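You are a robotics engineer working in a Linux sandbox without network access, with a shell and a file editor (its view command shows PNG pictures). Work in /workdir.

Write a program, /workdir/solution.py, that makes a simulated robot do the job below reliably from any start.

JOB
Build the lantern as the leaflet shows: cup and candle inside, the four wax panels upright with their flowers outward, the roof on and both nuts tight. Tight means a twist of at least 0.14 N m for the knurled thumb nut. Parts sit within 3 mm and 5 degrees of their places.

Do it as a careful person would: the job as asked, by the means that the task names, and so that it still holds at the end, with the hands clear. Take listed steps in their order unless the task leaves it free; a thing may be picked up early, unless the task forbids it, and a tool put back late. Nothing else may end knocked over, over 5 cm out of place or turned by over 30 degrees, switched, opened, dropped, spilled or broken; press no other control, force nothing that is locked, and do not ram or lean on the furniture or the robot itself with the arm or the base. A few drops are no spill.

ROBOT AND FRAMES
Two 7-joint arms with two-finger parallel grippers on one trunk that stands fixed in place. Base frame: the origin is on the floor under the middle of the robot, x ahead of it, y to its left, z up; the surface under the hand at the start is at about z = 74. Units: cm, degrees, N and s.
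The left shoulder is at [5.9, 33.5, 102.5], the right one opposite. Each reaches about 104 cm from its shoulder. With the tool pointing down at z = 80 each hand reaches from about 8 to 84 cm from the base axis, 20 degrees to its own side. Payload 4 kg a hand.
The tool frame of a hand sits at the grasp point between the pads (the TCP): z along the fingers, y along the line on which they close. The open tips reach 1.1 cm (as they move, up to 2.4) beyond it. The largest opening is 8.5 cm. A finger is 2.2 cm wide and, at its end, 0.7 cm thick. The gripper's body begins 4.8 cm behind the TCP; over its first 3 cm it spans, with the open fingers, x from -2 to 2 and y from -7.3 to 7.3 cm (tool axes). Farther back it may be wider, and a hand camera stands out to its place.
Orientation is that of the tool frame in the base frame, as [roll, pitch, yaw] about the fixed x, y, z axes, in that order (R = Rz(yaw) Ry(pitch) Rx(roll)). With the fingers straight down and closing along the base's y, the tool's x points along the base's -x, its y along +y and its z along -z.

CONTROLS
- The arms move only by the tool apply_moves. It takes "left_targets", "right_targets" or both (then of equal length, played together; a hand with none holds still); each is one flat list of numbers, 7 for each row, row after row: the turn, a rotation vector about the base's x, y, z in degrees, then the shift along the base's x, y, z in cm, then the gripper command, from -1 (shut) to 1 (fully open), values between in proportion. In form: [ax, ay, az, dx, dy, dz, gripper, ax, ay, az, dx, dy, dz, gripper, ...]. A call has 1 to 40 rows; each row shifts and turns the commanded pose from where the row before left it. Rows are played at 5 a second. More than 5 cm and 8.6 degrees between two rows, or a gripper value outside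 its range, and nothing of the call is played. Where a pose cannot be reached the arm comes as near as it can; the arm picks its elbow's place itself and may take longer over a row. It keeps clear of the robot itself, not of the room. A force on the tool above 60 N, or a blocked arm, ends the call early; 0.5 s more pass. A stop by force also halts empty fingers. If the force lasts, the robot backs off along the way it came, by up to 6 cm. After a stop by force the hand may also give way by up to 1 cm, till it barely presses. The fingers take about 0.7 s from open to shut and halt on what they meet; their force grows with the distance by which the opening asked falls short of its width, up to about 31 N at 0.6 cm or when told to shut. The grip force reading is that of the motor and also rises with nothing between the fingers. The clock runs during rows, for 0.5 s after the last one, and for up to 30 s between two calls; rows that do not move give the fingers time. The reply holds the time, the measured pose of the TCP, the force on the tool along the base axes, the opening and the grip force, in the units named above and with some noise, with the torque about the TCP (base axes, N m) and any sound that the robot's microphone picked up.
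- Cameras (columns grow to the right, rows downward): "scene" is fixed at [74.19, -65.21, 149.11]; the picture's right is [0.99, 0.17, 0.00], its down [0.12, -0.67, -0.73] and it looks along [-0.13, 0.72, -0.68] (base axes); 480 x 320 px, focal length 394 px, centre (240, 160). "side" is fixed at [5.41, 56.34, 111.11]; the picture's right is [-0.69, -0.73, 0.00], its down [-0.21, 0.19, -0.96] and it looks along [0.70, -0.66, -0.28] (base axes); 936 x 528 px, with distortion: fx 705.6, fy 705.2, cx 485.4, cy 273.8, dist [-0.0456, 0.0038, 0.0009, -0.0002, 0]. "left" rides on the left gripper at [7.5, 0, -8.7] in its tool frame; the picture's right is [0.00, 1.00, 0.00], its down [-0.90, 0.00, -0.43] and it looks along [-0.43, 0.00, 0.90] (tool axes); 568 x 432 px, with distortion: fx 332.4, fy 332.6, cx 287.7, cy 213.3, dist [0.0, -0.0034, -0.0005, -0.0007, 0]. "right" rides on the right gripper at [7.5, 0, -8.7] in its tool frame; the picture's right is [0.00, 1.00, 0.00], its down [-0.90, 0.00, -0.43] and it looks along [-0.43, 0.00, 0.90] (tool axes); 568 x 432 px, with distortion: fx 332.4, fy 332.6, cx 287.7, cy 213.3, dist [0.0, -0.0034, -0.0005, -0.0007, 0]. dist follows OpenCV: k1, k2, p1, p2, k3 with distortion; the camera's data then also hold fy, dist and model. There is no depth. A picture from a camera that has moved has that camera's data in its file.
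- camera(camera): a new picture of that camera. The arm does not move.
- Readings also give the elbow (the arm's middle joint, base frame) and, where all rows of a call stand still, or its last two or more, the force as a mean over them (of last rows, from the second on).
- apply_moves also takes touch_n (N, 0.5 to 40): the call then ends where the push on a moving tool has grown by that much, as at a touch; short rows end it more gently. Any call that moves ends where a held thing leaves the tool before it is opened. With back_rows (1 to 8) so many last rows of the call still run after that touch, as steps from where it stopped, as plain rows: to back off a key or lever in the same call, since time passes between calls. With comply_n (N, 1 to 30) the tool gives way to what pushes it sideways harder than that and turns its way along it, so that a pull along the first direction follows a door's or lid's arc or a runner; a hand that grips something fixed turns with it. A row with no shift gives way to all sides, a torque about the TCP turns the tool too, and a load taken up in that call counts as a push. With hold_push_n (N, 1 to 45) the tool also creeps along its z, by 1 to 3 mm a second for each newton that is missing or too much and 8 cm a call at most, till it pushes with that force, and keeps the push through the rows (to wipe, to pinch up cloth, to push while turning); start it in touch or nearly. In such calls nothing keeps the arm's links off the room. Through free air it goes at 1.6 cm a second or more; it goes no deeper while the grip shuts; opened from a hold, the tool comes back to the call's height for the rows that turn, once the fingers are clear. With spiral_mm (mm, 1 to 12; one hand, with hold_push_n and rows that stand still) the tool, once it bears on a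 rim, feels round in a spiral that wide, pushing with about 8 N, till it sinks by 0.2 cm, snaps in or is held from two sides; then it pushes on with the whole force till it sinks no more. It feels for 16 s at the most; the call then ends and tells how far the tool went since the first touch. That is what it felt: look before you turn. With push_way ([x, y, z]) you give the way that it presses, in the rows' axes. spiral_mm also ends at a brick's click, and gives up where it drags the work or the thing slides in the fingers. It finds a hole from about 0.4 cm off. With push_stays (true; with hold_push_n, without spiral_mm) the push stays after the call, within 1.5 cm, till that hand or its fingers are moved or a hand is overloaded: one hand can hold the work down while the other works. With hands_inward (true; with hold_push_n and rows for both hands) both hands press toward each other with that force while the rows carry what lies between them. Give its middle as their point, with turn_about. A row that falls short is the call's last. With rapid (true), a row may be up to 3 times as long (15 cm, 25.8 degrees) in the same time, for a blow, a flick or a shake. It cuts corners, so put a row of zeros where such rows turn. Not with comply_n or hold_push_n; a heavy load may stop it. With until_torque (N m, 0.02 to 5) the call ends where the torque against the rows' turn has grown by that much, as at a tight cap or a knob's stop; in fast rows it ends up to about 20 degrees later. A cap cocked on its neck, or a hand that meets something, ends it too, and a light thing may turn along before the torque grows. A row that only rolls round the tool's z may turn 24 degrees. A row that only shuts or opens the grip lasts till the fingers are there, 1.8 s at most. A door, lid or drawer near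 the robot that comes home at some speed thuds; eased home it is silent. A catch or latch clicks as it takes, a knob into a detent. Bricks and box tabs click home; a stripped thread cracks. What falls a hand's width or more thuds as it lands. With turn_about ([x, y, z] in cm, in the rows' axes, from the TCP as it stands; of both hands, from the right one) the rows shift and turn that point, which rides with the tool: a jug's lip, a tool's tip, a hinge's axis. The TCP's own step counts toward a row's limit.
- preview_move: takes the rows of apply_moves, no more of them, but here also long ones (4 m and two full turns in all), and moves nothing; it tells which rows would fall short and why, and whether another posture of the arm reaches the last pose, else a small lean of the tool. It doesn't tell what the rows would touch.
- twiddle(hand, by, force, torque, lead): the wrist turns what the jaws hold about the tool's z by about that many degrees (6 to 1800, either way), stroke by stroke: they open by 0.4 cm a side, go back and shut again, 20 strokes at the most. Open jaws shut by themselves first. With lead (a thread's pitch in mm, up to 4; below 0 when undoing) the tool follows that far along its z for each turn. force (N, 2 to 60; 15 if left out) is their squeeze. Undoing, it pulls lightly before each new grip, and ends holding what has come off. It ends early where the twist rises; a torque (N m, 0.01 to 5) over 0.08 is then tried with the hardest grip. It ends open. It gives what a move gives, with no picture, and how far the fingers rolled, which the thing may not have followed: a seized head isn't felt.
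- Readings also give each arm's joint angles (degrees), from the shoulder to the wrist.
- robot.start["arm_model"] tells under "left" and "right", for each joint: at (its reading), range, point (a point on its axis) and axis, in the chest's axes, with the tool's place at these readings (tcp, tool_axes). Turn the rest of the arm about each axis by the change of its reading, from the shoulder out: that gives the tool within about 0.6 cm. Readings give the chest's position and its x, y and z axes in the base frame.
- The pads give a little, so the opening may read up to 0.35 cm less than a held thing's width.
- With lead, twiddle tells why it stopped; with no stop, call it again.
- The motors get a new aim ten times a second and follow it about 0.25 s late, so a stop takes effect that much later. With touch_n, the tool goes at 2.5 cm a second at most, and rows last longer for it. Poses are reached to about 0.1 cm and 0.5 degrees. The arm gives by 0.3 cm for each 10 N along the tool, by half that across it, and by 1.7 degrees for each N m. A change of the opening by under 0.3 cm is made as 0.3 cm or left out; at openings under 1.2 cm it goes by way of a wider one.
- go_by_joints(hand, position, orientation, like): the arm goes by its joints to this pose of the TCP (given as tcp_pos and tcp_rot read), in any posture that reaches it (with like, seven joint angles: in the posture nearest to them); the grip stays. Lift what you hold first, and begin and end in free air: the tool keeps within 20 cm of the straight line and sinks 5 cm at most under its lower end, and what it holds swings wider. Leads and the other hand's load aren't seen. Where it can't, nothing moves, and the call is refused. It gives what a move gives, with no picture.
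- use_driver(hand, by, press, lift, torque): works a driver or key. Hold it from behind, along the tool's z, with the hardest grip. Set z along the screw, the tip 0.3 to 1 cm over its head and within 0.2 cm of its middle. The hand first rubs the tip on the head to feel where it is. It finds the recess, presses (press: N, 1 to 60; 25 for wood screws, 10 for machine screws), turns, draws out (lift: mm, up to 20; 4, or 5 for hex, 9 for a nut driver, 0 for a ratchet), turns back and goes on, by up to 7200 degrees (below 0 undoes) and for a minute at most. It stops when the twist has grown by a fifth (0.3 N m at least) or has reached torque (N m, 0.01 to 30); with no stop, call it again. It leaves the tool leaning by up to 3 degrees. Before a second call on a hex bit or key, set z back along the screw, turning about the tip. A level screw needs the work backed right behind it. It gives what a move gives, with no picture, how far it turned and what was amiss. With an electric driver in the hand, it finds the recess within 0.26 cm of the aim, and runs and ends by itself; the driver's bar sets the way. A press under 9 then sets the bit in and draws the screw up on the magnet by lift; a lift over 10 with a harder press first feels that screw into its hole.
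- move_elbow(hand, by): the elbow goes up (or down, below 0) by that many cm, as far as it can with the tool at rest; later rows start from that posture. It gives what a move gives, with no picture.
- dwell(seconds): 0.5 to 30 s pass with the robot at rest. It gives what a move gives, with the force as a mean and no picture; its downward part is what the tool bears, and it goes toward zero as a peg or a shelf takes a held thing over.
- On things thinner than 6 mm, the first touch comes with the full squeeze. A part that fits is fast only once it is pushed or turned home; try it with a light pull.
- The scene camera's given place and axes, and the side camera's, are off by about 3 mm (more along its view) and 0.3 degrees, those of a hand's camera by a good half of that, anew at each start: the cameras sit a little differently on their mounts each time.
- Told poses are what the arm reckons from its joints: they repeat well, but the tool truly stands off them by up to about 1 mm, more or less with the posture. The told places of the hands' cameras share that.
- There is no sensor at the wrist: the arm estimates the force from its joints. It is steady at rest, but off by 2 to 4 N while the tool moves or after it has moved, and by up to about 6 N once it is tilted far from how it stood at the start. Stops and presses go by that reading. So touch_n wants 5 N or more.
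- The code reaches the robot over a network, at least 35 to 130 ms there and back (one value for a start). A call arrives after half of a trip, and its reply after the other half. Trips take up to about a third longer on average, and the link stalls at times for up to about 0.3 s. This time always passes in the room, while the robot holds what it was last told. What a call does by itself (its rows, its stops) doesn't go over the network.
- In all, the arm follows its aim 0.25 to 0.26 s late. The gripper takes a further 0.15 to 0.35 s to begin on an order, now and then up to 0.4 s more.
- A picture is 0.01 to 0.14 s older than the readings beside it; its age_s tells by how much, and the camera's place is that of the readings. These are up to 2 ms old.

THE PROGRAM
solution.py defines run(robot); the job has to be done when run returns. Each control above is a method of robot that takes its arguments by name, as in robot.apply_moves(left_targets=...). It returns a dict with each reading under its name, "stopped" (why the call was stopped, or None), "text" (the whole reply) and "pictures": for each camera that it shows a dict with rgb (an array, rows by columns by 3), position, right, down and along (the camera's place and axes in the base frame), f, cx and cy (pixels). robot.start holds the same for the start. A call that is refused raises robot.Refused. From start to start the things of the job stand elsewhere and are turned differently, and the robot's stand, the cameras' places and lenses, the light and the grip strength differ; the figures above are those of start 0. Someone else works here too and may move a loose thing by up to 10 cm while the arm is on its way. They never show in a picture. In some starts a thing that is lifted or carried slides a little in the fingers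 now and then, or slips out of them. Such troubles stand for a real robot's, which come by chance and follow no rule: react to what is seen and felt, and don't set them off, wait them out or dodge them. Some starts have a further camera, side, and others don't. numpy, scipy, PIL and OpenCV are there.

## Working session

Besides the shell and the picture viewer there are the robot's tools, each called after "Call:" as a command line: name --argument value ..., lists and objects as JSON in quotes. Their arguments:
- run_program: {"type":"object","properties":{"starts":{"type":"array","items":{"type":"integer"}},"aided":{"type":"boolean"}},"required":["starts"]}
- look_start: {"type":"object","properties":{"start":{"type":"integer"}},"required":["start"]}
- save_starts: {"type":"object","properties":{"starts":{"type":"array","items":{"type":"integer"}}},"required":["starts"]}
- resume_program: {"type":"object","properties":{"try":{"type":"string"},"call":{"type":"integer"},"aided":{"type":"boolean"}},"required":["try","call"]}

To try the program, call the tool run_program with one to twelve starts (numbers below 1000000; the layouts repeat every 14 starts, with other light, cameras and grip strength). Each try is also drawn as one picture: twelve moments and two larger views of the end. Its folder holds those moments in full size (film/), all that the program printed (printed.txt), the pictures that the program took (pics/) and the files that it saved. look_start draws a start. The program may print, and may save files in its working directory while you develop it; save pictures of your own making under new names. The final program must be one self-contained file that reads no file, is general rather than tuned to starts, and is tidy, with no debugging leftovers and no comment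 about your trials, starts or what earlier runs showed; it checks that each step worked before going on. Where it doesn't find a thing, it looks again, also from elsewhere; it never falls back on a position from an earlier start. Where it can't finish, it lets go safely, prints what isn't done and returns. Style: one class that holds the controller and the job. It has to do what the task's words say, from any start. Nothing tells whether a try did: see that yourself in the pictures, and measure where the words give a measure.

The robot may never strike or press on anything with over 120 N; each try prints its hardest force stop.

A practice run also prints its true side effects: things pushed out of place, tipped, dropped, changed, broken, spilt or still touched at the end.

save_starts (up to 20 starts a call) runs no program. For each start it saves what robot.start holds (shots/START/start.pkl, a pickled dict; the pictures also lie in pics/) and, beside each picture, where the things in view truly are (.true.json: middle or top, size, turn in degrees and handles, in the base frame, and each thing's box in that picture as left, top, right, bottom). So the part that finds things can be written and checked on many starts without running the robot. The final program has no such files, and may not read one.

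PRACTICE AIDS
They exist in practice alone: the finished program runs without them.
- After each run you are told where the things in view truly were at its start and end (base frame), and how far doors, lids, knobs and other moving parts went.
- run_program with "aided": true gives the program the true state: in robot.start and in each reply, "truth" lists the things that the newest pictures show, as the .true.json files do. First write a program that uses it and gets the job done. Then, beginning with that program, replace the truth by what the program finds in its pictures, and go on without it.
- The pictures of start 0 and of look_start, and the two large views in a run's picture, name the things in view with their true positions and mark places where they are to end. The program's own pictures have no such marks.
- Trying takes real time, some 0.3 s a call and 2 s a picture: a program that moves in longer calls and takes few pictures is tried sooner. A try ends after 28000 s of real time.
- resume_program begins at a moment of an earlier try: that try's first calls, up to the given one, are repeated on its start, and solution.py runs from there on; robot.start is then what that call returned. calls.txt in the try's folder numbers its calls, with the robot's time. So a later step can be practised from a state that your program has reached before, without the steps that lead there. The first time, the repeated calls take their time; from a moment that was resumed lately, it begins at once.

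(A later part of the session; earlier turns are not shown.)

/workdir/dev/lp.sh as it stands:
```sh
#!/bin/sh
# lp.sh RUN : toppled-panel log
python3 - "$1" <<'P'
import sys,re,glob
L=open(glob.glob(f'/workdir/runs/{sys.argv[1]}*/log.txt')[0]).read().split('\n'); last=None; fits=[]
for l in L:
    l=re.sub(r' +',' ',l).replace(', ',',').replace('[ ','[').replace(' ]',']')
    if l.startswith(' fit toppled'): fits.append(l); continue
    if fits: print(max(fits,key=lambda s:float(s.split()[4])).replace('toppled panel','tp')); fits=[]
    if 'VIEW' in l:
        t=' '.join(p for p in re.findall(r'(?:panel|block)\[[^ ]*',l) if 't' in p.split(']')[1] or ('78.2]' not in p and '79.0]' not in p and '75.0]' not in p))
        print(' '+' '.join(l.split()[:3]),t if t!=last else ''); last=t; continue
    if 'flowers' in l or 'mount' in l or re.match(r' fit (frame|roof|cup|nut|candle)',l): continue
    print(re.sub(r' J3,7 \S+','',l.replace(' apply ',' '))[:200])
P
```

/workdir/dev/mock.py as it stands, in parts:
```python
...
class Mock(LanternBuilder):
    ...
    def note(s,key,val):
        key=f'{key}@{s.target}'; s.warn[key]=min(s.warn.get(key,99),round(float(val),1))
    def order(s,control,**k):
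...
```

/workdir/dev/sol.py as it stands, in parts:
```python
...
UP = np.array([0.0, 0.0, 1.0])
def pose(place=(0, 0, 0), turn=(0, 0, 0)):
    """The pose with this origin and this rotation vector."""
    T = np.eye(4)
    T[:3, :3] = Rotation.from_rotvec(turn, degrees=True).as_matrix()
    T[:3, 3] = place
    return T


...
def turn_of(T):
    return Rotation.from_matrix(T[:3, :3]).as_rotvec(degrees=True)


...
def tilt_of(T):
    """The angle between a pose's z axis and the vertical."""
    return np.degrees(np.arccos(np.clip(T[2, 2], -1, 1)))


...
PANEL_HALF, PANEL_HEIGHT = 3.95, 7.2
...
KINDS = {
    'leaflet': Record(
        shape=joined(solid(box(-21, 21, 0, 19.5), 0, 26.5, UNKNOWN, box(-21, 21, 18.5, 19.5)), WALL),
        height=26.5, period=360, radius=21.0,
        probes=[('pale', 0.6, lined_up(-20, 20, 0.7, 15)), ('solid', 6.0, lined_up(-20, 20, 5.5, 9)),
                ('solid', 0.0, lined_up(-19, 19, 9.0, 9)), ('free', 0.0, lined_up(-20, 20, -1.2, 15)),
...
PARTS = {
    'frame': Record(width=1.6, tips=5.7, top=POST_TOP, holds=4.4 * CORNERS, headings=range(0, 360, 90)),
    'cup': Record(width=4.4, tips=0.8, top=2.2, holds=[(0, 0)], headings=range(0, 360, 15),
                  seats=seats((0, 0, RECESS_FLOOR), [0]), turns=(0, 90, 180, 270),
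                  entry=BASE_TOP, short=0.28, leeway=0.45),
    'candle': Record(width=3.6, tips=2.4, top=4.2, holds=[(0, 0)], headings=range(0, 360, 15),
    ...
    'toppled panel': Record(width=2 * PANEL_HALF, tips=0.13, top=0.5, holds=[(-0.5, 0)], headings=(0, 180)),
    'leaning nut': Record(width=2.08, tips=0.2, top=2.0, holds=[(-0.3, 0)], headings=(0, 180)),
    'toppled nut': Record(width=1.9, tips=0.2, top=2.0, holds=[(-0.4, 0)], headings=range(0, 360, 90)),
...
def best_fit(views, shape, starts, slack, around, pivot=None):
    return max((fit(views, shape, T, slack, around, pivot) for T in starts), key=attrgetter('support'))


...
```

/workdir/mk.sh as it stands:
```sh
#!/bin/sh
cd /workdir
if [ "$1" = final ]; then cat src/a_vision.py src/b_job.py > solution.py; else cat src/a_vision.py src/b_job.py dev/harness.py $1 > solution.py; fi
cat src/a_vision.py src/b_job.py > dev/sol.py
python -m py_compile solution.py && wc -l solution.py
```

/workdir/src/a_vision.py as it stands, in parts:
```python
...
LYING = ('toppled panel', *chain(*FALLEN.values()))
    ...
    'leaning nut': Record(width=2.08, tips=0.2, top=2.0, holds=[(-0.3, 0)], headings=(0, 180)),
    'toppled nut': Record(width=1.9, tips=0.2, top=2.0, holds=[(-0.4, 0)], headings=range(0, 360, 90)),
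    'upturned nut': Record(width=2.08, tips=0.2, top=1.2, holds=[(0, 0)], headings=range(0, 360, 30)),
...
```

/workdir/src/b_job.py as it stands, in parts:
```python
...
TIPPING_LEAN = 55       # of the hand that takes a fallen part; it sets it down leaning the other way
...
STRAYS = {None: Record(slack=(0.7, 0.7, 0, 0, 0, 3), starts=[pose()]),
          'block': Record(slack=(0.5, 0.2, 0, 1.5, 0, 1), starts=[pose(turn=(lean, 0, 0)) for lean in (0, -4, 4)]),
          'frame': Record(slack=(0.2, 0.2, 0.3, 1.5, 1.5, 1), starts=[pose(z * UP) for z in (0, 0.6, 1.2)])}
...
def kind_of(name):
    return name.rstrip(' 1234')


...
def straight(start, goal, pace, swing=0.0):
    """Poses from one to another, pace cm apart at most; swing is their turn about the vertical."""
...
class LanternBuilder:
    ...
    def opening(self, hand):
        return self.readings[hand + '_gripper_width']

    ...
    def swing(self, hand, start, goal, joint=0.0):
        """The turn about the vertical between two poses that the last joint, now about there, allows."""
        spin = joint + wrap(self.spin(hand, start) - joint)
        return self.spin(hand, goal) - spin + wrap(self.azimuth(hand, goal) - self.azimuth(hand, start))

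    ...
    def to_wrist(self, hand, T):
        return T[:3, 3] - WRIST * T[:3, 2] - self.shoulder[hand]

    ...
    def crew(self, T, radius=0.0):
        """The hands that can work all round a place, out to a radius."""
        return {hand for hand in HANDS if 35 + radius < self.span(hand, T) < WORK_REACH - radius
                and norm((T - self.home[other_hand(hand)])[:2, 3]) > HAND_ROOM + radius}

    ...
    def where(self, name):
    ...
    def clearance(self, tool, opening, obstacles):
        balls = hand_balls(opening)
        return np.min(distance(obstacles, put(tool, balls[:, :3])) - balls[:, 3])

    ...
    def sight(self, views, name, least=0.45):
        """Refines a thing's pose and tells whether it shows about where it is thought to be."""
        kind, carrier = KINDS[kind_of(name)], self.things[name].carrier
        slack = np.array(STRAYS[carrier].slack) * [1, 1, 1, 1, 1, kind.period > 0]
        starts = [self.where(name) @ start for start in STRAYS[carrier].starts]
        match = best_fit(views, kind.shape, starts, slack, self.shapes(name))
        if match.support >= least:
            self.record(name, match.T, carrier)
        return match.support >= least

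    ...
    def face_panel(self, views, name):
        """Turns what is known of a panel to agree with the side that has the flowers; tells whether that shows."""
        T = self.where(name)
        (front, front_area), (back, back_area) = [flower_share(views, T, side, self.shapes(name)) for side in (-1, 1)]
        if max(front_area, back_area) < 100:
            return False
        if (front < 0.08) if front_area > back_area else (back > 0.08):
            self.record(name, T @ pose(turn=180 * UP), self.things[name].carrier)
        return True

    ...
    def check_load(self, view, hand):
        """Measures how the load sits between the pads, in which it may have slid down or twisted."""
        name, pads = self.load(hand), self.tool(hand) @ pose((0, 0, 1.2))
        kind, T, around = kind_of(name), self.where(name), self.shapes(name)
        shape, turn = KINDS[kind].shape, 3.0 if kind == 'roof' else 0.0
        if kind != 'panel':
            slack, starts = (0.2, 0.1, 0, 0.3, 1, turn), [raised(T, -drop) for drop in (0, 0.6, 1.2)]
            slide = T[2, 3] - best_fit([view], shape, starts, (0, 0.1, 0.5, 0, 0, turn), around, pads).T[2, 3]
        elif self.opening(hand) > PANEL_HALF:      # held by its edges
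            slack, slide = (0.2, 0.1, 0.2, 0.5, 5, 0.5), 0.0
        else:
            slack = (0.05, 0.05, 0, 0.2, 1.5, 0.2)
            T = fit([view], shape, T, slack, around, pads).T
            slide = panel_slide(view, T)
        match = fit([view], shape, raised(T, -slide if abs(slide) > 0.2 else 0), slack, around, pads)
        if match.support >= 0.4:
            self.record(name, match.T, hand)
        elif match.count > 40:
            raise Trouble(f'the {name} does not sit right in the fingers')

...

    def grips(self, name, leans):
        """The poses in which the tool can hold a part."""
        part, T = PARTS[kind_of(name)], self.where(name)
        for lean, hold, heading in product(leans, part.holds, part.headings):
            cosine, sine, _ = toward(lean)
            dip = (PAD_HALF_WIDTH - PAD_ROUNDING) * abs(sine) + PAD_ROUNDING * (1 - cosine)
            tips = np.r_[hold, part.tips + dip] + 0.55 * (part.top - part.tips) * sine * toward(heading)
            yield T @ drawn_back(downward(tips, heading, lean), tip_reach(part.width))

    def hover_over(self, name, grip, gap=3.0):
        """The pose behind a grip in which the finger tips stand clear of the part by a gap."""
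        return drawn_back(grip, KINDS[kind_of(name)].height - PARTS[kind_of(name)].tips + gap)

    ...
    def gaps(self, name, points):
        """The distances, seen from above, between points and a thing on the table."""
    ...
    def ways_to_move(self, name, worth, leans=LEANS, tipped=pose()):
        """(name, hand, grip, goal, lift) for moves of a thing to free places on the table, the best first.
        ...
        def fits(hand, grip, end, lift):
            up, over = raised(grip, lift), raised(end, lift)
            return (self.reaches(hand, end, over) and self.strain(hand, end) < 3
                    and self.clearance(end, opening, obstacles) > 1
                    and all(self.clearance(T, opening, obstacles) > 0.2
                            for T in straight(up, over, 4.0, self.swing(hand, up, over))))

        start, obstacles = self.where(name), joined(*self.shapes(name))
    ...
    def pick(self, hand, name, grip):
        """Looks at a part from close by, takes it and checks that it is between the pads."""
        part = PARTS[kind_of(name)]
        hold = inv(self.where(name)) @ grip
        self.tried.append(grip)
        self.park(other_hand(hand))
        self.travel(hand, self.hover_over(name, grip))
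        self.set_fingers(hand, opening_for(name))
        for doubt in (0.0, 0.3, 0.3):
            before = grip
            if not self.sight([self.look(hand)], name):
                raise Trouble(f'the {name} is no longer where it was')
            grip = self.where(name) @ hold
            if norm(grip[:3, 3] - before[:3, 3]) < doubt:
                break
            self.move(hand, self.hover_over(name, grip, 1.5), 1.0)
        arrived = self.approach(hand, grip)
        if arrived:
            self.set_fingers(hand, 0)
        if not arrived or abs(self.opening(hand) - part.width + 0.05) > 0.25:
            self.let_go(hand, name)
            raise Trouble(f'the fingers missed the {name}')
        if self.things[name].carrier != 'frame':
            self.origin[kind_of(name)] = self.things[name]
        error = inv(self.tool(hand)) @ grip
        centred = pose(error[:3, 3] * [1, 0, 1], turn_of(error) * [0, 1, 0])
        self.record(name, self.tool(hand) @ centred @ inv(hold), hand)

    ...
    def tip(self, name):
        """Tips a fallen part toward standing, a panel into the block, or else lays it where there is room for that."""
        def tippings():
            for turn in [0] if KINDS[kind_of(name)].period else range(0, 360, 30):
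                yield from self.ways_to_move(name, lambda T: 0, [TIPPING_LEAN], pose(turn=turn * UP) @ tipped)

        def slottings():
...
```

```bash
cd /workdir && grep "VIEW 111 " runs/026_start2/log.txt | cut -c1-400; dev/lp.sh 026_start5 > /tmp/l5.txt; grep -v "fit panel\|fit block\|slide\|^ #[0-9]* [lrg].* w8\|VIEW [0-9]* $" /tmp/l5.txt | cut -c1-150 | awk '/pick/{c++} c>=2' | head -150
```

```text
    #382 VIEW 111 frame[56.0, 0.9, 79.0]y135 cup[62.3, 18.0, 75.1]y93 candle[54.0, -15.1, 76.7]y150 panel[52.9, -2.2, 79.0]y-45 panel[51.2, 24.9, 77.6]y113 panel[46.0, 10.2, 78.2]y-39t6 panel[59.1, -2.2, 79.0]y45 roof[70.8, -4.2, 76.3]y-139 nut[59.5, 26.9, 74.8]y136 nut[65.1, 5.2, 74.8]y59 block[44.3, 8.1, 75.0]y-39 leaflet[89.9, 16.9, 87.3]y-41
 > pick left toppled panel 4 <[53.47 10.98 80.9] y27.7 t7.7>
 fit tp sup 0.02 n 78 d [-0.05 0.06 -0.02] r [-0.04 -0.02 0.03] -> <[53.78 11.2 78.8] y-151.5 t52.4>
 ! pick: the toppled panel 4 is no longer where it was
 ! tip: the toppled panel 4 is no longer where it was
 > survey
 > find_toppled_panel 4 recs panel 4
 fit tp sup 0.84 n 244 d [-0.15 0.28 0.2] r [0.54 -2.18 -2.07] -> <[53.72 11.09 79.] y-151.2 t55.2>
 > ready_frame
 > shift frame fn
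 ! shift: there is no way to put the frame where it is needed
 > tip toppled panel 4
 > pick left toppled panel 4 <[53.28 10.88 81.06] y-152.1 t4.9>
 fit tp sup 0.86 n 145 d [-0.01 -0.03 -0.03] r [0.25 0.13 -0.19] -> <[53.72 11.06 78.97] y-151.8 t55.2>
 fit tp sup 0.81 n 167 d [-0.01 0.04 0.01] r [0.04 0.02 -0.03] -> <[53.7 11.09 78.98] y-151.9 t55.2>
 #88 l n1 t245.2 p[53.24,10.82,81.09] r[180.0,-4.9,-152.2] F[-0.4,0.9,1.5] w7.85 g31.3 
 > seat left block <[0. -2.4 0.6] y0.0 t0.0>
 #89 l n33 t252.3 p[51.87,10.32,89.7] r[-179.6,29.9,27.8] F[1.8,-0.1,2.1] w7.85 g32.1 L<[50.62 9.7 84.67] y117.6 t0.3>
 #90 VIEW 29 panel[50.7,9.7,88.2]y118t1 panel[55.2,12.0,78.2]y-62t6
 #91 l n1 t253.3 p[52.0,10.27,89.47] r[179.8,30.0,27.5] F[2.0,-0.3,2.7] w7.85 g32.1 L<[50.68 9.56 84.36] y117.6 t0.2>
 #92 l n15 t256.9 p[52.32,10.56,82.1] r[179.9,30.3,27.8] F[3.4,0.6,1.0] w7.85 g32.0 L<[50.98 9.83 76.99] y117.8 t0.3>
 #93 l n1 t257.7 p[52.09,10.48,81.82] r[179.9,30.3,27.8] F[3.1,0.3,0.8] w7.85 g31.6 L<[50.75 9.75 76.71] y117.8 t0.3>
 #94 l n1 t258.5 p[52.07,10.39,81.42] r[179.9,30.3,27.8] F[2.9,0.2,1.0] w7.85 g31.6 L<[50.73 9.66 76.31] y117.8 t0.3>
 #95 l n1 t259.2 p[51.96,10.33,81.43] r[179.9,30.3,27.8] F[2.3,0.3,0.5] w7.85 g31.1 L<[50.62 9.6 76.32] y117.8 t0.3>
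 #96 l n15 t263.0 p[51.97,10.37,79.74] r[-179.8,29.9,27.9] F[2.7,-0.4,1.4] w7.85 g31.9 TOUCH L<[50.65 9.68 74.62] y117.8 t0.2>
 > let_go left panel 4
 > survey
 #101 VIEW 30 panel[50.4,9.6,78.2]y118t5 panel[55.2,12.0,78.2]y-62t6
 > ready_frame
 > shift frame fn
 > pick left frame <[55.59 -0.02 82.11] y-14.1 t0.0>
 #111 l n1 t293.3 p[55.59,-0.01,89.43] r[179.8,0.0,-14.0] F[-0.7,1.3,0.0] w3.19 g0.1 
 #113 l n2 t294.5 p[55.52,-0.02,87.94] r[179.9,0.0,-14.1] F[0.9,1.2,-0.4] w3.17 g0.1 
 #115 l n11 t297.5 p[55.64,-0.01,82.88] r[-179.9,0.2,-14.3] F[1.3,-0.3,0.4] w3.17 g0.0 
 #116 l n1 t298.3 p[55.63,0.01,82.5] r[-179.9,0.2,-14.3] F[1.2,-0.7,0.6] w3.17 g0.1 
 #117 l n1 t299.1 p[55.55,-0.04,82.08] r[-179.9,0.2,-14.3] F[1.5,-0.1,0.7] w3.17 g0.0 
 #118 l n1 t300.5 p[55.57,-0.02,82.14] r[-179.9,0.1,-14.3] F[1.5,0.5,0.5] w1.6 g31.6 
 > set_down left <[56. -4. 74.] y-149.1 t0.0> 1.50
 #119 l n9 t302.9 p[50.04,-2.54,83.63] r[179.9,-0.3,30.4] F[1.9,-0.8,-5.8] w1.6 g31.6 L<[56.14 -4.08 75.53] y-149.6 t0.4>
 #120 l n8 t305.1 p[49.44,-2.82,82.22] r[-179.9,0.7,30.6] F[-5.8,-3.1,3.4] w1.6 g31.7 L<[55.41 -4.39 74.03] y-149.4 t0.6>
 > let_go left frame
 #121 l n1 t307.1 p[49.45,-2.81,82.24] r[-179.9,0.7,30.4] F[0.2,-0.4,1.3] w3.17 g0.1 
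 #122 l n9 t309.5 p[49.94,-2.44,89.14] r[-179.9,0.3,31.2] F[-0.6,0.7,1.0] w3.19 g0.0 
 > install ['panel 1','panel 2','panel 3','panel 4']
 > pick left panel 1 <[55.51 12.12 81.58] y-62.3 t6.1>
 #123 l n16 t313.3 p[56.09,12.36,87.11] r[173.9,0.1,-62.1] F[0.2,1.4,1.4] w3.17 g0.0 
 #124 l n1 t314.5 p[56.09,12.36,87.11] r[173.9,0.1,-62.1] F[0.2,1.4,1.5] w2.08 g0.0 
 #126 l n2 t315.6 p[55.88,12.38,85.6] r[173.4,0.2,-62.1] F[0.4,1.1,1.6] w2.08 g0.0 
 #128 l n7 t317.8 p[55.56,12.28,82.38] r[173.3,-0.1,-61.8] F[0.4,0.4,1.5] w2.08 g0.1 
 #129 l n1 t318.6 p[55.59,12.19,82.03] r[173.3,-0.1,-61.8] F[0.5,0.6,1.5] w2.08 g0.1 
 #130 l n1 t319.3 p[55.51,12.12,81.54] r[173.3,-0.1,-61.8] F[0.9,0.8,2.0] w2.08 g0.1 
 #131 l n1 t320.7 p[55.55,12.14,81.56] r[173.4,-0.1,-62.0] F[1.2,0.9,2.0] w0.53 g29.6 
 > seat left frame <[4.4 -0. 1.4] y90.0 t0.0>
 #132 l n13 t323.9 p[52.26,-6.26,91.69] r[179.9,-0.2,-59.0] F[-1.3,0.2,1.2] w0.48 g29.4 L<[52.23 -6.23 84.69] y-59.0 t0.1>
 #133 VIEW 38 panel[50.4,9.5,78.2]y118t5 panel[52.2,-6.2,88.3]y-59
 #134 l n1 t325.0 p[51.57,-6.66,91.46] r[179.9,-0.1,-60.0] F[-0.5,0.2,0.5] w0.48 g28.7 L<[51.53 -6.62 84.46] y-60.0 t0.3>
 #135 l n3 t326.2 p[51.03,-5.77,91.23] r[179.8,-8.6,-60.0] F[-0.3,0.2,-0.9] w0.48 g29.2 L<[51.49 -6.64 84.3] y-60.0 t8.2>
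 #136 l n1 t326.9 p[51.15,-5.83,90.84] r[179.8,-8.6,-60.0] F[0.0,0.3,0.2] w0.48 g29.3 L<[51.61 -6.7 83.91] y-60.0 t8.2>
 #137 l n1 t327.7 p[51.19,-5.85,90.51] r[179.9,-8.6,-60.0] F[0.7,0.6,0.1] w0.48 g29.2 L<[51.66 -6.71 83.58] y-60.0 t8.2>
 #138 l n5 t329.3 p[51.12,-5.92,89.78] r[179.8,-8.6,-60.0] F[0.3,0.9,0.4] w0.48 g29.4 L<[51.58 -6.79 82.85] y-60.0 t8.2>
 #139 l n16 t333.1 p[51.62,-6.68,88.27] r[-179.9,-0.2,-60.3] F[-0.8,0.0,1.2] w0.48 g28.9 L<[51.6 -6.64 81.27] y-60.3 t0.3>
 #140 l n21 t337.9 p[51.64,-6.68,82.37] r[179.7,-0.2,-60.3] F[-1.9,2.2,8.9] w0.48 g28.7 L<[51.58 -6.67 75.37] y-60.3 t0.3>
 > let_go left panel 1
 #141 l n1 t339.5 p[51.64,-6.68,82.36] r[179.7,-0.2,-60.3] F[-0.1,0.7,2.1] w2.08 g0.0 
 #142 l n7 t341.5 p[51.58,-6.59,87.49] r[179.7,-0.2,-60.3] F[0.8,-0.3,0.7] w2.08 g0.1 
 > inspect left panel 1 <[4.4 -0. 1.4] y90.0 t0.0>
 #143 VIEW 39 panel[50.4,9.5,78.2]y118t5
 #144 l n6 t343.4 p[58.6,-2.65,88.49] r[179.6,-0.2,-60.3] F[-0.5,0.5,0.8] w2.08 g0.2 
 INSPECT panel 1 [-0.01 -0.02 -0.06] [0.11 0.21 -0.3]
 > install ['panel 2','panel 3','panel 4']
 > pick right panel 3 <[46.41 7.33 81.61] y117.9 t0.6>
 #146 l n15 t347.6 p[46.93,33.53,103.95] r[179.9,-0.2,0.1] F[-1.6,1.7,1.1] w2.08 g0.2 
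 #148 r n1 t353.5 p[46.45,7.32,87.15] r[-179.5,-0.2,118.0] F[-0.2,-2.2,0.5] w2.08 g0.1 
 #150 r n2 t354.7 p[46.37,7.38,85.75] r[-179.9,0.3,118.0] F[-0.8,-1.7,0.4] w2.08 g0.0 
 #152 r n7 t356.9 p[46.43,7.3,82.41] r[-179.9,0.0,117.7] F[-0.2,-1.4,1.7] w2.08 g0.1 
 #153 r n1 t357.7 p[46.4,7.42,81.99] r[180.0,0.0,117.7] F[-0.8,-1.4,0.8] w2.08 g0.1 
 #154 r n1 t358.4 p[46.43,7.3,81.56] r[-179.9,0.0,117.7] F[0.3,0.0,0.9] w2.08 g0.1 
 #155 r n1 t359.6 p[46.44,7.3,81.58] r[-179.9,0.0,117.7] F[0.3,0.0,1.0] w0.48 g29.1 
 #156 r n4 t361.2 p[46.42,7.38,83.59] r[-179.9,0.0,117.7] F[-0.4,-1.3,-0.3] w0.48 g29.1 L<[46.38 7.43 76.62] y-62.3 t0.1>
 #157 r n9 t363.6 p[44.1,6.53,83.06] r[168.3,0.4,121.4] F[-0.3,-1.9,0.8] w0.48 g29.0 L<[45.3 7.28 76.23] y-58.6 t11.7>
 #158 r n1 t364.8 p[44.1,6.55,83.08] r[168.2,-0.2,121.4] F[-0.4,-2.3,0.5] w2.48 g0.2 
 #159 r n7 t366.8 p[43.06,5.97,88.98] r[168.2,0.3,121.4] F[-0.1,-1.7,0.0] w2.48 g0.1 
 #160 r n3 t368.0 p[43.05,5.98,88.93] r[168.3,0.3,121.4] F[-0.1,-1.7,0.0] w2.48 g0.0 
 ! install: dropped on purpose
 > survey
 #161 r n20 t372.6 p[46.78,-33.52,104.06] r[-180.0,-0.2,0.1] F[0.2,-1.0,0.8] w2.48 g0.3 
 #164 VIEW 43 panel[41.9,5.0,78.2]y-62t6 panel[43.5,6.3,79.1]y-62t34 panel[50.4,9.5,78.2]y118t5
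 > find_toppled_panel 4 recs panel 4
 fit tp sup 0.95 n 223 d [0.2 -0. 0.07] r [-0.83 1.75 2.87] -> <[43.25 6.14 78.87] y27.9 t54.9>
 > find_toppled_panel 10 recs panel 4
 fit tp sup 0.95 n 228 d [0.19 -0. 0.06] r [-1.14 2.13 -2.21] -> <[43.25 6.15 78.86] y27.8 t55.4>
 > ready_frame
 > tip toppled panel 4
 > pick left toppled panel 4 <[43.64 6.36 80.94] y27.8 t9.6>
 fit tp sup 0.63 n 205 d [-0.11 -0.09 0.21] r [0.14 0.07 0.11] -> <[43.13 6.06 79.07] y28.2 t55.4>
 fit tp sup 0.64 n 224 d [0. 0.02 -0.02] r [0.01 0.01 0.01] -> <[43.13 6.08 79.05] y28.2 t55.4>
 #208 l n1 t476.9 p[43.55,6.23,81.18] r[-179.9,-9.4,27.9] F[-1.5,0.8,0.2] w7.85 g31.8 
 > seat left block <[0. -7.2 0.6] y0.0 t0.0>
 #209 l n11 t479.8 p[55.94,12.4,89.77] r[180.0,24.9,27.4] F[2.3,0.6,0.8] w7.85 g31.2 L<[54.79 11.81 84.66] y117.4 t0.3>
 #210 VIEW 61 panel[41.9,5.0,78.2]y-62t6 panel[54.9,11.8,88.0]y-63t1 panel[50.4,9.5,78.2]y118t5
 #211 l n1 t480.8 p[56.14,12.49,89.73] r[-179.8,25.9,28.0] F[1.6,0.4,0.7] w7.85 g31.7 L<[54.91 11.86 84.36] y118.1 t0.4>
 #212 l n15 t484.4 p[56.37,12.66,82.36] r[179.6,25.6,27.7] F[1.3,0.1,2.2] w7.85 g31.4 L<[55.19 12. 76.98] y118.1 t0.3>
 #213 l n1 t485.1 p[56.29,12.63,82.06] r[179.6,25.5,27.7] F[1.5,-0.3,2.0] w7.85 g31.9 L<[55.12 11.97 76.68] y118.1 t0.4>
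 #214 l n1 t485.9 p[56.07,12.46,81.69] r[179.6,25.5,27.2] F[1.6,-0.3,1.9] w7.85 g31.5 L<[54.89 11.81 76.31] y117.6 t0.4>
 #215 l n15 t487.9 p[56.13,12.46,81.37] r[-179.9,25.4,28.0] F[1.1,-0.5,2.4] w7.85 g31.3 TOUCH L<[54.95 11.84 75.99] y118.2 t0.2>
 #216 l n1 t488.7 p[56.05,12.46,81.63] r[-179.9,25.4,27.9] F[1.4,-0.3,1.1] w7.85 g31.9 L<[54.87 11.84 76.25] y118.1 t0.2>
 #217 l n7 t490.7 p[56.11,12.49,90.15] r[-179.9,25.7,27.5] F[1.7,-0.1,0.6] w7.85 g31.9 L<[54.9 11.87 84.78] y117.7 t0.2>
 #218 VIEW 62 panel[41.9,5.0,78.2]y-62t6 panel[55.0,11.9,88.4]y-63 panel[50.4,9.5,78.2]y118t5
 #219 l n1 t491.7 p[56.03,12.46,89.68] r[-179.9,25.7,27.5] F[1.3,-0.5,1.6] w7.85 g32.2 L<[54.83 11.84 84.3] y117.9 t0.1>
 #220 l n15 t495.3 p[56.32,12.63,82.35] r[-179.9,25.7,27.5] F[1.2,0.6,1.8] w7.85 g31.7 L<[55.12 12.01 76.97] y117.9 t0.1>
 #221 l n1 t496.1 p[56.29,12.46,82.13] r[-179.9,25.7,27.5] F[1.4,1.0,1.1] w7.85 g32.2 L<[55.09 11.84 76.75] y117.9 t0.1>
 #222 l n1 t496.9 p[56.07,12.52,81.66] r[-179.9,25.7,27.5] F[1.0,0.4,0.7] w7.85 g31.7 L<[54.87 11.9 76.28] y117.9 t0.1>
 #223 l n1 t497.7 p[56.09,12.41,81.68] r[-179.9,25.7,27.5] F[1.2,0.4,0.8] w7.85 g31.7 L<[54.89 11.79 76.3] y117.9 t0.1>
 #224 l n15 t501.5 p[56.05,12.51,79.96] r[-179.9,25.7,27.5] F[2.2,-1.0,2.5] w7.85 g31.7 TOUCH L<[54.85 11.89 74.58] y117.9 t0.1>
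 > let_go left panel 4
 > survey
 #229 VIEW 63 panel[41.9,5.0,78.2]y-62t6 panel[50.4,9.5,78.2]y118t6
 > ready_frame
 > install ['panel 2','panel 3','panel 4']
 > pick right panel 4 <[41.53 4.82 81.58] y118.0 t5.1>
 #238 r n1 t529.9 p[41.08,4.66,87.12] r[175.1,-0.1,118.1] F[-0.2,-1.1,0.8] w2.16 g0.1 
 #240 r n2 t531.0 p[41.18,4.69,85.69] r[174.3,0.0,117.6] F[-0.8,-1.7,0.8] w2.16 g0.1 
 #242 r n7 t533.2 p[41.58,4.78,82.41] r[173.3,-0.2,117.6] F[-1.1,-1.5,1.9] w2.16 g0.0 
 #243 r n1 t534.0 p[41.59,4.89,81.96] r[173.3,-0.2,117.5] F[-0.5,-1.7,1.7] w2.16 g0.0 
 #244 r n1 t534.8 p[41.57,4.81,81.61] r[173.3,-0.3,117.6] F[-0.6,-1.6,1.7] w2.16 g0.0 
 #245 r n1 t536.0 p[41.56,4.89,81.63] r[173.3,-0.2,117.6] F[-0.5,-2.3,2.1] w0.48 g29.2 
 > seat right frame <[0. -4.4 1.4] y0.0 t0.0>
 #246 r n19 t540.4 p[53.24,-0.66,91.69] r[-179.8,0.0,29.9] F[-1.1,-1.2,1.0] w0.48 g29.3 L<[53.18 -0.67 84.64] y-150.1 t0.3>
 #247 VIEW 69 panel[53.1,-0.7,88.2]y-150 panel[50.4,9.5,78.2]y118t6
 #248 r n1 t541.5 p[53.26,-0.63,91.47] r[-179.9,-0.5,30.0] F[-1.1,-1.3,0.4] w0.48 g29.7 L<[53.23 -0.64 84.42] y-149.9 t0.1>
 #249 r n3 t542.6 p[52.36,-1.28,91.33] r[179.8,-8.7,29.6] F[0.9,-1.5,0.5] w0.48 g29.0 L<[53.22 -0.83 84.35] y-150.3 t8.2>
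 #250 r n1 t543.4 p[52.34,-1.23,90.88] r[179.8,-8.7,29.7] F[0.1,-1.5,1.1] w0.48 g29.3 L<[53.2 -0.78 83.9] y-150.2 t8.2>
 #251 r n1 t544.2 p[52.44,-1.06,90.52] r[179.8,-8.7,29.7] F[-0.4,-1.2,1.3] w0.48 g29.5 L<[53.3 -0.61 83.54] y-150.2 t8.2>
 #252 r n5 t545.8 p[52.5,-1.09,89.87] r[179.8,-8.7,30.1] F[-1.1,-1.4,1.8] w0.48 g29.4 L<[53.36 -0.63 82.89] y-149.8 t8.2>
 #253 r n16 t549.6 p[53.24,-0.75,88.28] r[-179.6,-0.6,29.9] F[0.0,-1.1,0.7] w0.48 g29.5 L<[53.2 -0.72 81.23] y-150.0 t0.4>
 #254 r n21 t554.4 p[53.26,-0.67,82.46] r[179.9,-0.3,29.9] F[-1.6,-3.0,9.9] w0.48 g28.9 L<[53.22 -0.72 75.41] y-150.0 t0.3>
 > let_go right panel 4
 #255 r n1 t556.0 p[53.23,-0.69,82.46] r[179.9,-0.3,29.9] F[0.6,-1.8,1.6] w2.08 g0.1 
 #256 r n7 t558.0 p[53.16,-0.7,87.57] r[179.9,-0.3,29.9] F[0.0,-0.6,1.4] w2.08 g0.0 
 > inspect right panel 4 <[0. -4.4 1.4] y0.0 t0.0>
 #257 VIEW 70 panel[50.4,9.5,78.2]y118t6
 #258 r n6 t559.9 p[57.21,-7.6,88.48] r[179.9,-0.3,29.9] F[-0.5,-1.2,2.1] w2.08 g0.1 
 INSPECT panel 4 [0.14 0.02 -0.02] [-0.37 0.17 0.08]
 > install ['panel 2','panel 3']
 > pick right panel 3 <[50.06 9.31 81.58] y117.8 t5.4>
 #260 r n15 t564.0 p[49.45,9.03,87.13] r[174.4,0.1,117.7] F[-0.4,-1.0,1.7] w2.08 g0.0 
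 #262 r n2 t565.2 p[49.77,9.22,85.71] r[174.4,0.0,117.7] F[-0.2,-1.6,1.6] w2.08 g0.0 
 #264 r n7 t567.4 p[49.97,9.34,82.45] r[173.4,-0.2,117.7] F[-0.5,-1.5,1.8] w2.08 g0.1 
 #265 r n1 t568.2 p[50.03,9.38,81.95] r[173.4,-0.2,117.7] F[-0.6,-0.7,0.4] w2.08 g0.1 
 #266 r n1 t569.0 p[50.03,9.38,81.59] r[173.4,-0.2,117.7] F[-0.3,-1.6,1.0] w2.08 g0.1 
 #267 r n1 t570.3 p[50.03,9.38,81.62] r[173.4,-0.2,117.7] F[-0.4,-1.7,1.1] w0.48 g29.3 
```

```bash
cd /workdir && for s in 5 6 8; do echo "== $s"; dev/lp.sh 026_start$s | grep -v "fit block\|slide\|^ #[0-9]* [lrg]\|VIEW [0-9]* $\|survey\|ready_frame\|let_go\|inspect\|> install\|! install\|! tip\|> tip" | awk '/> seat .* block/{b=1} /> (pick|find)/{b=0} !/fit panel/ || b' | sed 's/#[0-9]* //' | cut -c1-130 > /tmp/c$s.txt; wc -l /tmp/c$s.txt; done; awk '/INSPECT panel 4/{c=1} c' /tmp/c5.txt | head -60; cat dev/t_tp.py dev/rv.py
```

```text
== 5
176 /tmp/c5.txt
== 6
19 /tmp/c6.txt
== 8
346 /tmp/c8.txt
 INSPECT panel 4 [0.14 0.02 -0.02] [-0.37 0.17 0.08]
 > pick right panel 3 <[50.06 9.31 81.58] y117.8 t5.4>
 VIEW 74 panel[55.3,12.1,78.2]y-62t7 panel[52.7,11.0,78.3]y118t46
 > find_toppled_panel 4 recs panel 3
 fit tp sup 0.81 n 169 d [-0.25 -0.12 -1.2] r [-4.15 8.06 2.53] -> <[52.43 10.9 77.6] y-152.3 t43.9>
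 > pick right toppled panel 3 <[52.26 10.81 79.68] y27.5 t6.1>
 fit tp sup 0.83 n 35 d [0.72 0.34 0.77] r [-0.08 -0.04 0.09] -> <[53.16 11.24 78.37] y-152.1 t43.9>
 fit tp sup 0.78 n 32 d [0.03 0.04 0.04] r [0.29 0.15 -0.34] -> <[53.19 11.28 78.41] y-152.8 t43.9>
 > seat right block <[0. -2.4 0.6] y180.0 t0.0>
 VIEW 83 panel[55.2,12.1,78.2]y-62t6 panel[51.6,10.1,87.3]y118t18
 fit panel sup 0.42 n 201 d [0.29 0.2 0.26] r [1.43 -2.22 0.07] -> <[50.98 9.82 84.93] y-62.2 t2.3>
 VIEW 84 panel[55.2,12.1,78.2]y-62t6 panel[51.4,9.9,86.1]y118t17
 fit panel sup 0.38 n 208 d [-0.06 -0.04 0.22] r [-0.14 0.64 -0.13] -> <[50.53 9.47 83.95] y-62.1 t1.6>
 ! seat: the panel 3 does not sit right in the fingers
 > put_back right
 > seat right block <[0. -2.4 0.6] y180.0 t0.0>
 VIEW 85 panel[55.2,12.1,78.2]y-62t6 panel[51.5,10.0,87.1]y118t18
 fit panel sup 0.28 n 172 d [-0.1 -0.03 0.22] r [-0.15 0.92 -0.27] -> <[50.65 9.58 84.96] y-62.3 t1.1>
 ! seat: the panel 3 does not sit right in the fingers
 ! put_back: the panel 3 does not sit right in the fingers
 > set_down right <[42. -11. 74.] y-76.1 t0.0> 12.00
 TEXT right hand out of reach,approached as far as the arm can: row 1 (row 1: joint 4 at its end (1 is at the shoulder); short by 
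 VIEW 86 panel[55.2,12.1,78.2]y-62t6 panel[40.2,-11.3,74.2]y103t90
 fit panel sup 0.93 n 116 d [0. 0.07 0.] r [-2.44 4.61 -0.04] -> <[54.91 11.95 74.6] y117.9 t5.2>
 fit panel sup 0.10 n 112 d [-0.17 0.23 -0.] r [0.67 -1.19 -0.46] -> <[54.73 12.11 74.6] y117.5 t5.4>
 fit panel sup 0.94 n 114 d [-0.06 0.04 0.] r [-0.87 1.63 -0.13] -> <[54.84 11.92 74.6] y117.8 t5.8>
 fit panel sup 0.09 n 70 d [0. -0.36 -0.] r [0.19 -0.36 0.23] -> <[50.67 9.27 74.6] y118.2 t0.4>
 fit panel sup 0.14 n 99 d [0.08 0.05 0.01] r [-0.34 0.58 0.4] -> <[50.75 9.68 74.61] y118.3 t3.3>
 fit panel sup 0.13 n 84 d [-0.35 -0.29 0.03] r [1.2 -2.29 -0.21] -> <[50.32 9.33 74.63] y117.7 t1.4>
 fit panel sup 0.15 n 104 d [0.37 0.18 0.] r [-0.12 0.22 1.55] -> <[46.8 7.56 74.6] y119.5 t0.2>
 fit panel sup 0.06 n 83 d [0.38 0.19 0.03] r [-1.34 2.43 0.61] -> <[46.81 7.57 74.63] y118.6 t1.2>
 fit panel sup 0.07 n 87 d [-0.11 -0.06 0.01] r [0.27 -0.51 0.02] -> <[46.31 7.32 74.61] y118.0 t3.4>
 fit panel sup 0.17 n 58 d [0.48 0.3 -0.] r [-1.36 2.56 0.41] -> <[42.66 5.43 74.6] y118.4 t2.9>
 fit panel sup 0.03 n 70 d [-0.02 0.09 0.] r [-0.09 0.16 0.04] -> <[42.17 5.22 74.6] y118.0 t3.8>
 fit panel sup 0.08 n 52 d [0.33 0.27 -0.03] r [-1. 2.05 1.02] -> <[42.51 5.4 74.57] y119.0 t6.3>
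 fit panel sup 0.15 n 88 d [0.04 0.5 0.1] r [-2.34 -0.58 0.3] -> <[57.63 -7.81 75.5] y30.2 t2.4>
 fit panel sup 0.08 n 130 d [-0.18 0.34 -0.35] r [-1.86 -1.4 -0.69] -> <[57.41 -7.97 75.65] y29.3 t2.3>
 fit panel sup 0.19 n 163 d [0.27 -0.23 1.38] r [-4.54 -1.62 -0.35] -> <[57.87 -8.54 77.98] y29.6 t4.8>
 fit panel sup 0.06 n 54 d [-0.12 0.06 -0.03] r [-0.56 -0.2 -0.53] -> <[59.09 -2.24 75.37] y119.4 t0.6>
 fit panel sup 0.15 n 126 d [-0.5 -0.15 -0.29] r [0.5 -0.17 -0.36] -> <[58.71 -2.45 75.71] y119.6 t0.5>
 fit panel sup 0.07 n 118 d [-0.18 -0.15 -0.16] r [1.06 -0.85 -0.13] -> <[59.03 -2.45 76.44] y119.8 t1.4>
 > find_toppled_panel 4 recs panel 3
 fit tp sup 0.17 n 198 d [-0.01 0.56 0.47] r [5.31 -7.24 -7.47] -> <[42.31 5.48 79.27] y-153.9 t61.9>
 > find_toppled_panel 10 recs panel 3
 fit tp sup 0.24 n 374 d [0.13 0.27 -0.78] r [-1.58 -1.74 0.11] -> <[45.46 26.49 74.52] y135.1 t17.7>
 > pick left panel 2 <[55.5 12.27 81.57] y-62.2 t6.2>
 > seat left frame <[0. 4.4 1.4] y180.0 t0.0>
 ! seat: the panel 2 slipped out of the fingers
 VIEW 104 panel[55.3,11.8,78.2]y-62t5 panel[40.2,-11.3,74.2]y103t90
 > find_toppled_panel 4 recs panel 3
 fit tp sup 0.29 n 68 d [0.82 0.94 -0.65] r [-0.04 -0.76 7.41] -> <[44.04 4.95 74.65] y27.4 t20.4>
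 > find_toppled_panel 10 recs panel 3
 fit tp sup 0.24 n 377 d [0.27 0.38 -0.66] r [-0.53 -1.71 0.23] -> <[45.59 26.6 74.64] y135.5 t18.4>
 > pick left panel 2 <[55.49 11.93 81.59] y118.3 t5.3>
 > seat left frame <[-4.4 0. 1.4] y-90.0 t0.0>
 VIEW 122 panel[59.2,-2.3,88.3]y120 panel[40.2,-11.3,74.2]y103t90
 VIEW 123 panel[40.2,-11.3,74.2]y103t90
 INSPECT panel 2 [0.11 -0.01 -0.] [-0.41 0.16 -0.07]
 > pass_on panel 3
 ! pass_on: the panel 3 was not found
from rv import *
V=load(sys.argv[1]); ims=[]
for i in map(int,sys.argv[2].split(',')):
    e=V[i]; v=view(e); n=next((n for n in e['things'] if 'toppled' in n or e['carriers'][n] in HANDS),None)
    items=[(moved(KINDS[kind_of(n)].shape,e['things'][n]),[hand_in(v),*shapes(e,n)])] if n else []
    im=overlay(v,items,1); cv2.putText(im,str(i),(4,22),0,.8,(255,255,0),2); ims.append(im)
sheet(ims,int(sys.argv[3]) if len(sys.argv)>3 else 3,w=1400)
"""helpers to replay logged views"""
import sys,pickle,json,glob; sys.path.insert(0,'/workdir/dev')
import sol as S
from sol import *
from PIL import Image
np.set_printoptions(suppress=True,linewidth=170,precision=3)
def load(run):
    d=sorted(glob.glob(f'/workdir/runs/{run}*'))[0]
    V=pickle.load(open(d+'/views.pkl','rb'))
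    for e in V: e['picture']['rgb']=cv2.imdecode(e['picture']['rgb'],1)
    return V
def tool(e):
    h=e['hand']; T=pose(e['readings'][h+'_tcp_pos']); T[:3,:3]=Rotation.from_euler('xyz',e['readings'][h+'_tcp_rot'],degrees=True).as_matrix(); return T
def view(e,mount=None):
    return make_view(e['picture'],tool(e),e['mount'].get(e['hand'],np.eye(4)) if mount is None else mount,e['readings'][e['hand']+'_gripper_width'])
def shapes(e,*but): return [moved(KINDS[kind_of(n)].shape,T) for n,T in e['things'].items() if n not in but]
def overlay(v,items,z=2,gain=1.0):
    im=cv2.resize(np.clip(v.rgb*gain,0,255).astype(np.uint8),None,fx=z,fy=z,interpolation=cv2.INTER_CUBIC)
    for shape,around in items:
        l=outline(v,shape,around); e,f=find_edges(v,l,2)
        for p,q,ok in zip(l.pixels,e,f):
            cv2.circle(im,tuple(np.round(((p+.5)*z-.5)*16).astype(int)),16,(0,255,0) if ok and norm(p-q)<.8 else (255,0,0),-1,cv2.LINE_AA,4)
    return im
def crop(im,c,z,w,h):
    u,v=(np.array(c)*z).astype(int); im=np.pad(im,((h,h),(w,w),(0,0))); u=np.clip(u,0,im.shape[1]-2*w); v=np.clip(v,0,im.shape[0]-2*h)
    return im[v+h-h//2:v+h+h//2,u+w-w//2:u+w+w//2]
def sheet(ims,nc,fn='/tmp/a.png',w=1500):
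    while len(ims)%nc: ims.append(np.zeros_like(ims[0]))
    im=Image.fromarray(np.vstack([np.hstack(ims[i:i+nc]) for i in range(0,len(ims),nc)]))
    if im.width>w: im=im.resize((w,im.height*w//im.width),Image.LANCZOS)
    im.save(fn)
def raw(V,idx,nc=3,w=1500):
    ims=[]
    for i in idx:
        im=V[i]['picture']['rgb'].copy(); cv2.putText(im,str(i),(4,22),0,.8,(255,255,0),2); ims.append(im)
    sheet(ims,nc,w=w)
if __name__=='__main__':
    raw(load(sys.argv[1]),[int(a) for a in sys.argv[2].split(',')],int(sys.argv[3]) if len(sys.argv)>3 else 3)
```

```bash
cd /workdir && python - <<'P'
s=open('src/b_job.py').read()
s=s.replace('''        slack = np.array(STRAYS[carrier].slack) * [1, 1, 1, 1, 1, kind.period > 0]
''','''        lengthwise = kind_of(name) != 'toppled panel'       # from above, the hand hides the ends of that
        slack = np.array(STRAYS[carrier].slack) * [lengthwise, 1, 1, 1, 1, kind.period > 0]
''')
s=s.replace('''        elif self.opening(hand) > PANEL_HALF:      # held by its edges
            slack, slide = (0.2, 0.1, 0.2, 0.5, 5, 0.5), 0.0
''','''        elif self.opening(hand) > PANEL_HALF:      # held by its edges, about which it may have swung
            slack, slide, pads = (0.1, 0.15, 0.5, 5, 0.5, 0.5), 0.0, pose(pads[:3, 3], turn_of(T))
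            starts = [pads @ pose(turn=(swing, 0, 0)) @ inv(pads) @ T for swing in range(-24, 25, 8)]
            T = best_fit([view], shape, starts, slack, around, pads).T
''')
s=s.replace('''            grip = self.where(name) @ hold
            if norm(grip''','''            grip = self.to_take(name) @ hold
            if norm(grip''')
s=s.replace('''    def grips(self, name, leans):
        """The poses in which the tool can hold a part."""
        part, T = PARTS[kind_of(name)], self.where(name)
''','''    def grips(self, name, leans):
        """The poses in which the tool can hold a part."""
        part, T = PARTS[kind_of(name)], self.where(name)
''')
s=s.replace('''            grip = self.to_take(name) @ hold
            if norm(grip''','''            T = self.where(name)
            if self.things[name].carrier == 'block':    # gripped at its full lean, a panel would jam in its slot
                T = T @ pose(turn=(-0.4 * np.degrees(T[2, 1]), 0, 0))
            grip = T @ hold
            if norm(grip''')
open('src/b_job.py','w').write(s)
s=open('src/a_vision.py').read()
s=s.replace("""'leaning nut': Record(width=2.08, tips=0.2, top=2.0, holds=[(-0.3, 0)], headings=(0, 180)),""","""'leaning nut': Record(width=2.08, tips=0.2, top=2.0, holds=[(-0.3, 0)], headings=range(0, 360, 90)),""")
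open('src/a_vision.py','w').write(s)
s=open('dev/mock.py').read()
s=s.replace("key=f'{key}@{s.target}';","import traceback; key=f'{key}@{s.target}/'+'.'.join(f.name for f in traceback.extract_stack()[-6:-3]);")
open('dev/mock.py','w').write(s)
P
./mk.sh; cd dev; python - <<'P'
from sol import *
T=pose((0,0,0),(6,0,0)); print(T[2,1], tilt_of(T@pose(turn=(-0.4*np.degrees(T[2,1]),0,0))))
P
(timeout 560 python mock3.py 1 42 > /tmp/m1.txt 2>&1 &) ; timeout 560 python mock3.py 2 42 > /tmp/m2.txt 2>&1; sleep 15; cut -c1-260 /tmp/m1.txt /tmp/m2.txt
```

```text
1691 solution.py
0.10452846326765347 3.6043840863103314
4 toppled candle [ 79. -12.] -105 gapF 21.4 there is no way to put the toppled candle where it is needed  {}
7 toppled nut [79. 14.] -95 gapF 5.4 there is no way to put the toppled nut 1 where it is needed  {}
8 toppled candle [ 65. -22.] 146 gapF 16.7 ok toppled candle:r ->[ 65 -21]l12 toppled candle:r ->[ 65 -23]l12 {'hit frame@toppled candle/set_down.set_down.let_go': -1.2}
11 toppled nut [67. 13.] -130 gapF 4.7 there is no way to put the toppled nut 1 where it is needed  {}
1 toppled candle [ 65. -14.] 87 gapF 8.2 ok toppled candle:r ->[ 65 -14]l2 toppled candle:r ->[ 66 -19]l12 {'hit frame@toppled candle/set_down.set_down.let_go': -0.8}
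3 toppled nut [71. -2.] -123 gapF 4.1 there is no way to put the toppled nut 1 where it is needed  {}
4 toppled candle [73.  4.] 8 gapF 4.9 there is no way to put the toppled candle where it is needed  {}
5 upturned nut [68. -3.] 62 gapF 2.9 there is no way to put the upturned nut 1 where it is needed  {}
7 leaning nut [74. 17.] 125 gapF 3.5 there is no way to put the leaning nut 1 where it is needed  {}
10 upturned nut [77. 13.] -84 gapF 4.9 there is no way to put the upturned nut 1 where it is needed  {}
11 toppled candle [69. -3.] 13 gapF 4.6 there is no way to put the toppled candle where it is needed  {}
bad 11 of 42 [ 0  2 19 10  2] 2.8431846705952393 12.872553973
1 upturned nut [66.  6.] -97 gapF 4.8 there is no way to put the toppled nut 1 where it is needed upturned n1:l ->[66  5]l15 {}
2 toppled candle [ 56. -12.] -178 gapF 5.2 there is no way to put the toppled candle where it is needed  {}
5 toppled candle [70. -2.] -29 gapF 4.2 there is no way to put the toppled candle where it is needed  {}
10 toppled nut [63. -2.] -125 gapF 5.7 loop toppled n1:r ->[49  3]l2 toppled n1:r ->[50  3]l2 toppled n1:l ->[58  0]l2 toppled n1:l ->[58 -3]l2 toppled n1:l ->[59 -5]l2 {}
3 toppled candle [67. -7.] 2 gapF 4.5 there is no way to put the toppled candle where it is needed  {}
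5 leaning nut [ 49. -13.] 140 gapF 4.4 ok leaning n1:r ->[43 -9]l15 leaning n1:l ->[43 -8]l15 {'near@leaning nut 1/set_down.set_down.travel': 28.9}
7 toppled nut [79. 17.] 59 gapF 6.7 there is no way to put the toppled nut 1 where it is needed  {}
11 toppled candle [ 56. -18.] 63 gapF 16.0 ok toppled candle:r ->[ 55 -20]l12 {'hit frame@toppled candle/set_down.set_down.let_go': -1.1}
13 toppled candle [54. -2.] -3 gapF 5.1 ok toppled candle:l ->[69  6]l2 toppled candle:l ->[70  6]l12 {'hit frame@toppled candle/set_down.set_down.let_go': -1.1}
bad 9 of 42 [ 0  4 19  9  4] 3.38722611204762 13.93174141
```

```bash
cd /workdir && python - <<'P'
s=open('src/b_job.py').read()
s=s.replace('''                    and all(self.clearance(T, opening, obstacles) > 0.2
                            for T in straight(up, over, 4.0, self.swing(hand, up, over))))
''','''                    and all(self.clearance(T, opening, obstacles) > 0.2 and norm(self.to_wrist(hand, T)) > 33
                            for T in (self.hover_over(name, end), *straight(up, over, 4.0, self.swing(hand, up, over)))))
''')
s=s.replace('''        if not arrived or abs(self.opening(hand) - part.width + 0.05) > 0.25:
''','''        if not (arrived and -0.3 < self.opening(hand) - part.width < (0.7 if kind_of(name) in LYING else 0.2)):
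''')
open('src/b_job.py','w').write(s)
s=open('src/a_vision.py').read()
s=s.replace("""holds=[(-0.3, 0)], headings=range(0, 360, 90)),""","""holds=[(-0.3, 0)], headings=range(0, 360, 30)),""")
s=s.replace("""holds=[(-0.4, 0)], headings=range(0, 360, 90)),""","""holds=[(-0.4, 0)], headings=range(0, 360, 30)),""")
open('src/a_vision.py','w').write(s)
P
./mk.sh; cd dev; 
(timeout 560 python mock3.py 1 42 > /tmp/m1.txt 2>&1 &) ; timeout 560 python mock3.py 2 42 > /tmp/m2.txt 2>&1; sleep 15; cut -c1-220 /tmp/m1.txt /tmp/m2.txt
```

```text
1691 solution.py
4 toppled candle [ 79. -12.] -105 gapF 21.4 there is no way to put the toppled candle where it is needed  {}
10 leaning nut [76.  7.] -137 gapF 4.6 there is no way to put the leaning nut 1 where it is needed  {}
1 toppled candle [71. -4.] -44 gapF 5.8 there is no way to put the toppled candle where it is needed  {}
10 upturned nut [78. 16.] -167 gapF 7.5 ok upturned n1:l ->[75 22]l15 toppled n1:l ->[73  1]l15 toppled n1:r ->[72  2]l15 {'hit leaflet@upturned nut 1/pick.pick.approach': 0.5}
12 upturned nut [74. -0.] -139 gapF 6.6 there is no way to put the toppled nut 1 where it is needed upturned n1:r ->[74  1]l15 {}
bad 5 of 42 [ 0  4 22 11  1] 3.432084718738095 13.04839962
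12 toppled candle [49.  1.] -81 gapF 4.7 there is no way to put the toppled candle where it is needed  {}
bad 1 of 42 [ 0  3 20 13  4  1] 3.59186911209524 6.745072717999999
```

```bash
cd /workdir && python - <<'P'
s=open('src/b_job.py').read()
s=s.replace('''        def tippings():
            for turn in [0] if KINDS[kind_of(name)].period else range(0, 360, 30):
                yield from self.ways_to_move(name, lambda T: 0, [TIPPING_LEAN], pose(turn=turn * UP) @ tipped)
''','''        def cramp(T):
            return 10 * (not self.crew(T, 3)) + 3 * max(9 - self.gaps('frame', T[:3, 3]), 0)

        def tippings():
            for turn in [0] if KINDS[kind_of(name)].period else range(0, 360, 30):
                yield from self.ways_to_move(name, cramp, [TIPPING_LEAN], pose(turn=turn * UP) @ tipped)
''')
open('src/b_job.py','w').write(s)
P
./mk.sh; cd dev; 
(timeout 560 python mock3.py 1 42 > /tmp/m1.txt 2>&1; timeout 200 python mock.py > /tmp/m0.txt 2>&1 ) & timeout 560 python mock3.py 3 56 > /tmp/m2.txt 2>&1; wait; cut -c1-220 /tmp/m1.txt /tmp/m2.txt; cut -c1-30 /tmp/m0.txt | tr '\n' ';'; grep -o "{.*}" /tmp/m0.txt | sort | uniq -c
```

```text
1694 solution.py
10 toppled nut [74. 14.] -129 gapF 3.3 there is no way to put the toppled nut 1 where it is needed  {}
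7 leaning nut [74. 17.] 125 gapF 3.5 there is no way to put the leaning nut 1 where it is needed  {}
10 upturned nut [77. 13.] -84 gapF 4.9 there is no way to put the upturned nut 1 where it is needed  {}
11 toppled candle [69. -3.] 13 gapF 4.6 there is no way to put the toppled candle where it is needed  {}
bad 4 of 42 [ 0  2 20 12  4] 4.304561879904761 9.010266549000008
7 upturned nut [97.  6.] 150 gapF 24.1 loop upturned n1:l ->[88  7]l2 upturned n1:l ->[88  7]l2 upturned n1:r ->[88  7]l2 upturned n1:l ->[88 15]l2 upturned n1:l ->[84 14]l15 {}
0 ok 2.2 frame:l ->[61  7]l2 c;1 ok 2.0 frame:l ->[58 -1]l2 c;2 ok 1.9 cup:l s0 candle:r s0 ;3 ok 2.0 frame:r ->[59  0]l2 c;4 ok 2.2 frame:l ->[63 10]l2 c;5 ok 1.0 cup:r ->[ 70 -16]l2 c;6 ok 0.8 cup:r s0 candle:r s0 ;7 ok 1.7 frame:l ->[66 13]l2 c;8 ok 1.6 frame:l ->[58  1]l2 c;9 ok 2.2 frame:r ->[44 -7]l2 c;10 ok 1.5 frame:l ->[65 12]l2 ;11 ok 1.3 frame:l ->[61  4]l2 ;12 ok 1.7 frame:l ->[61  4]l2 ;13 ok 1.1 cup:r ->[67 -7]l2 cu;     14 {}
```

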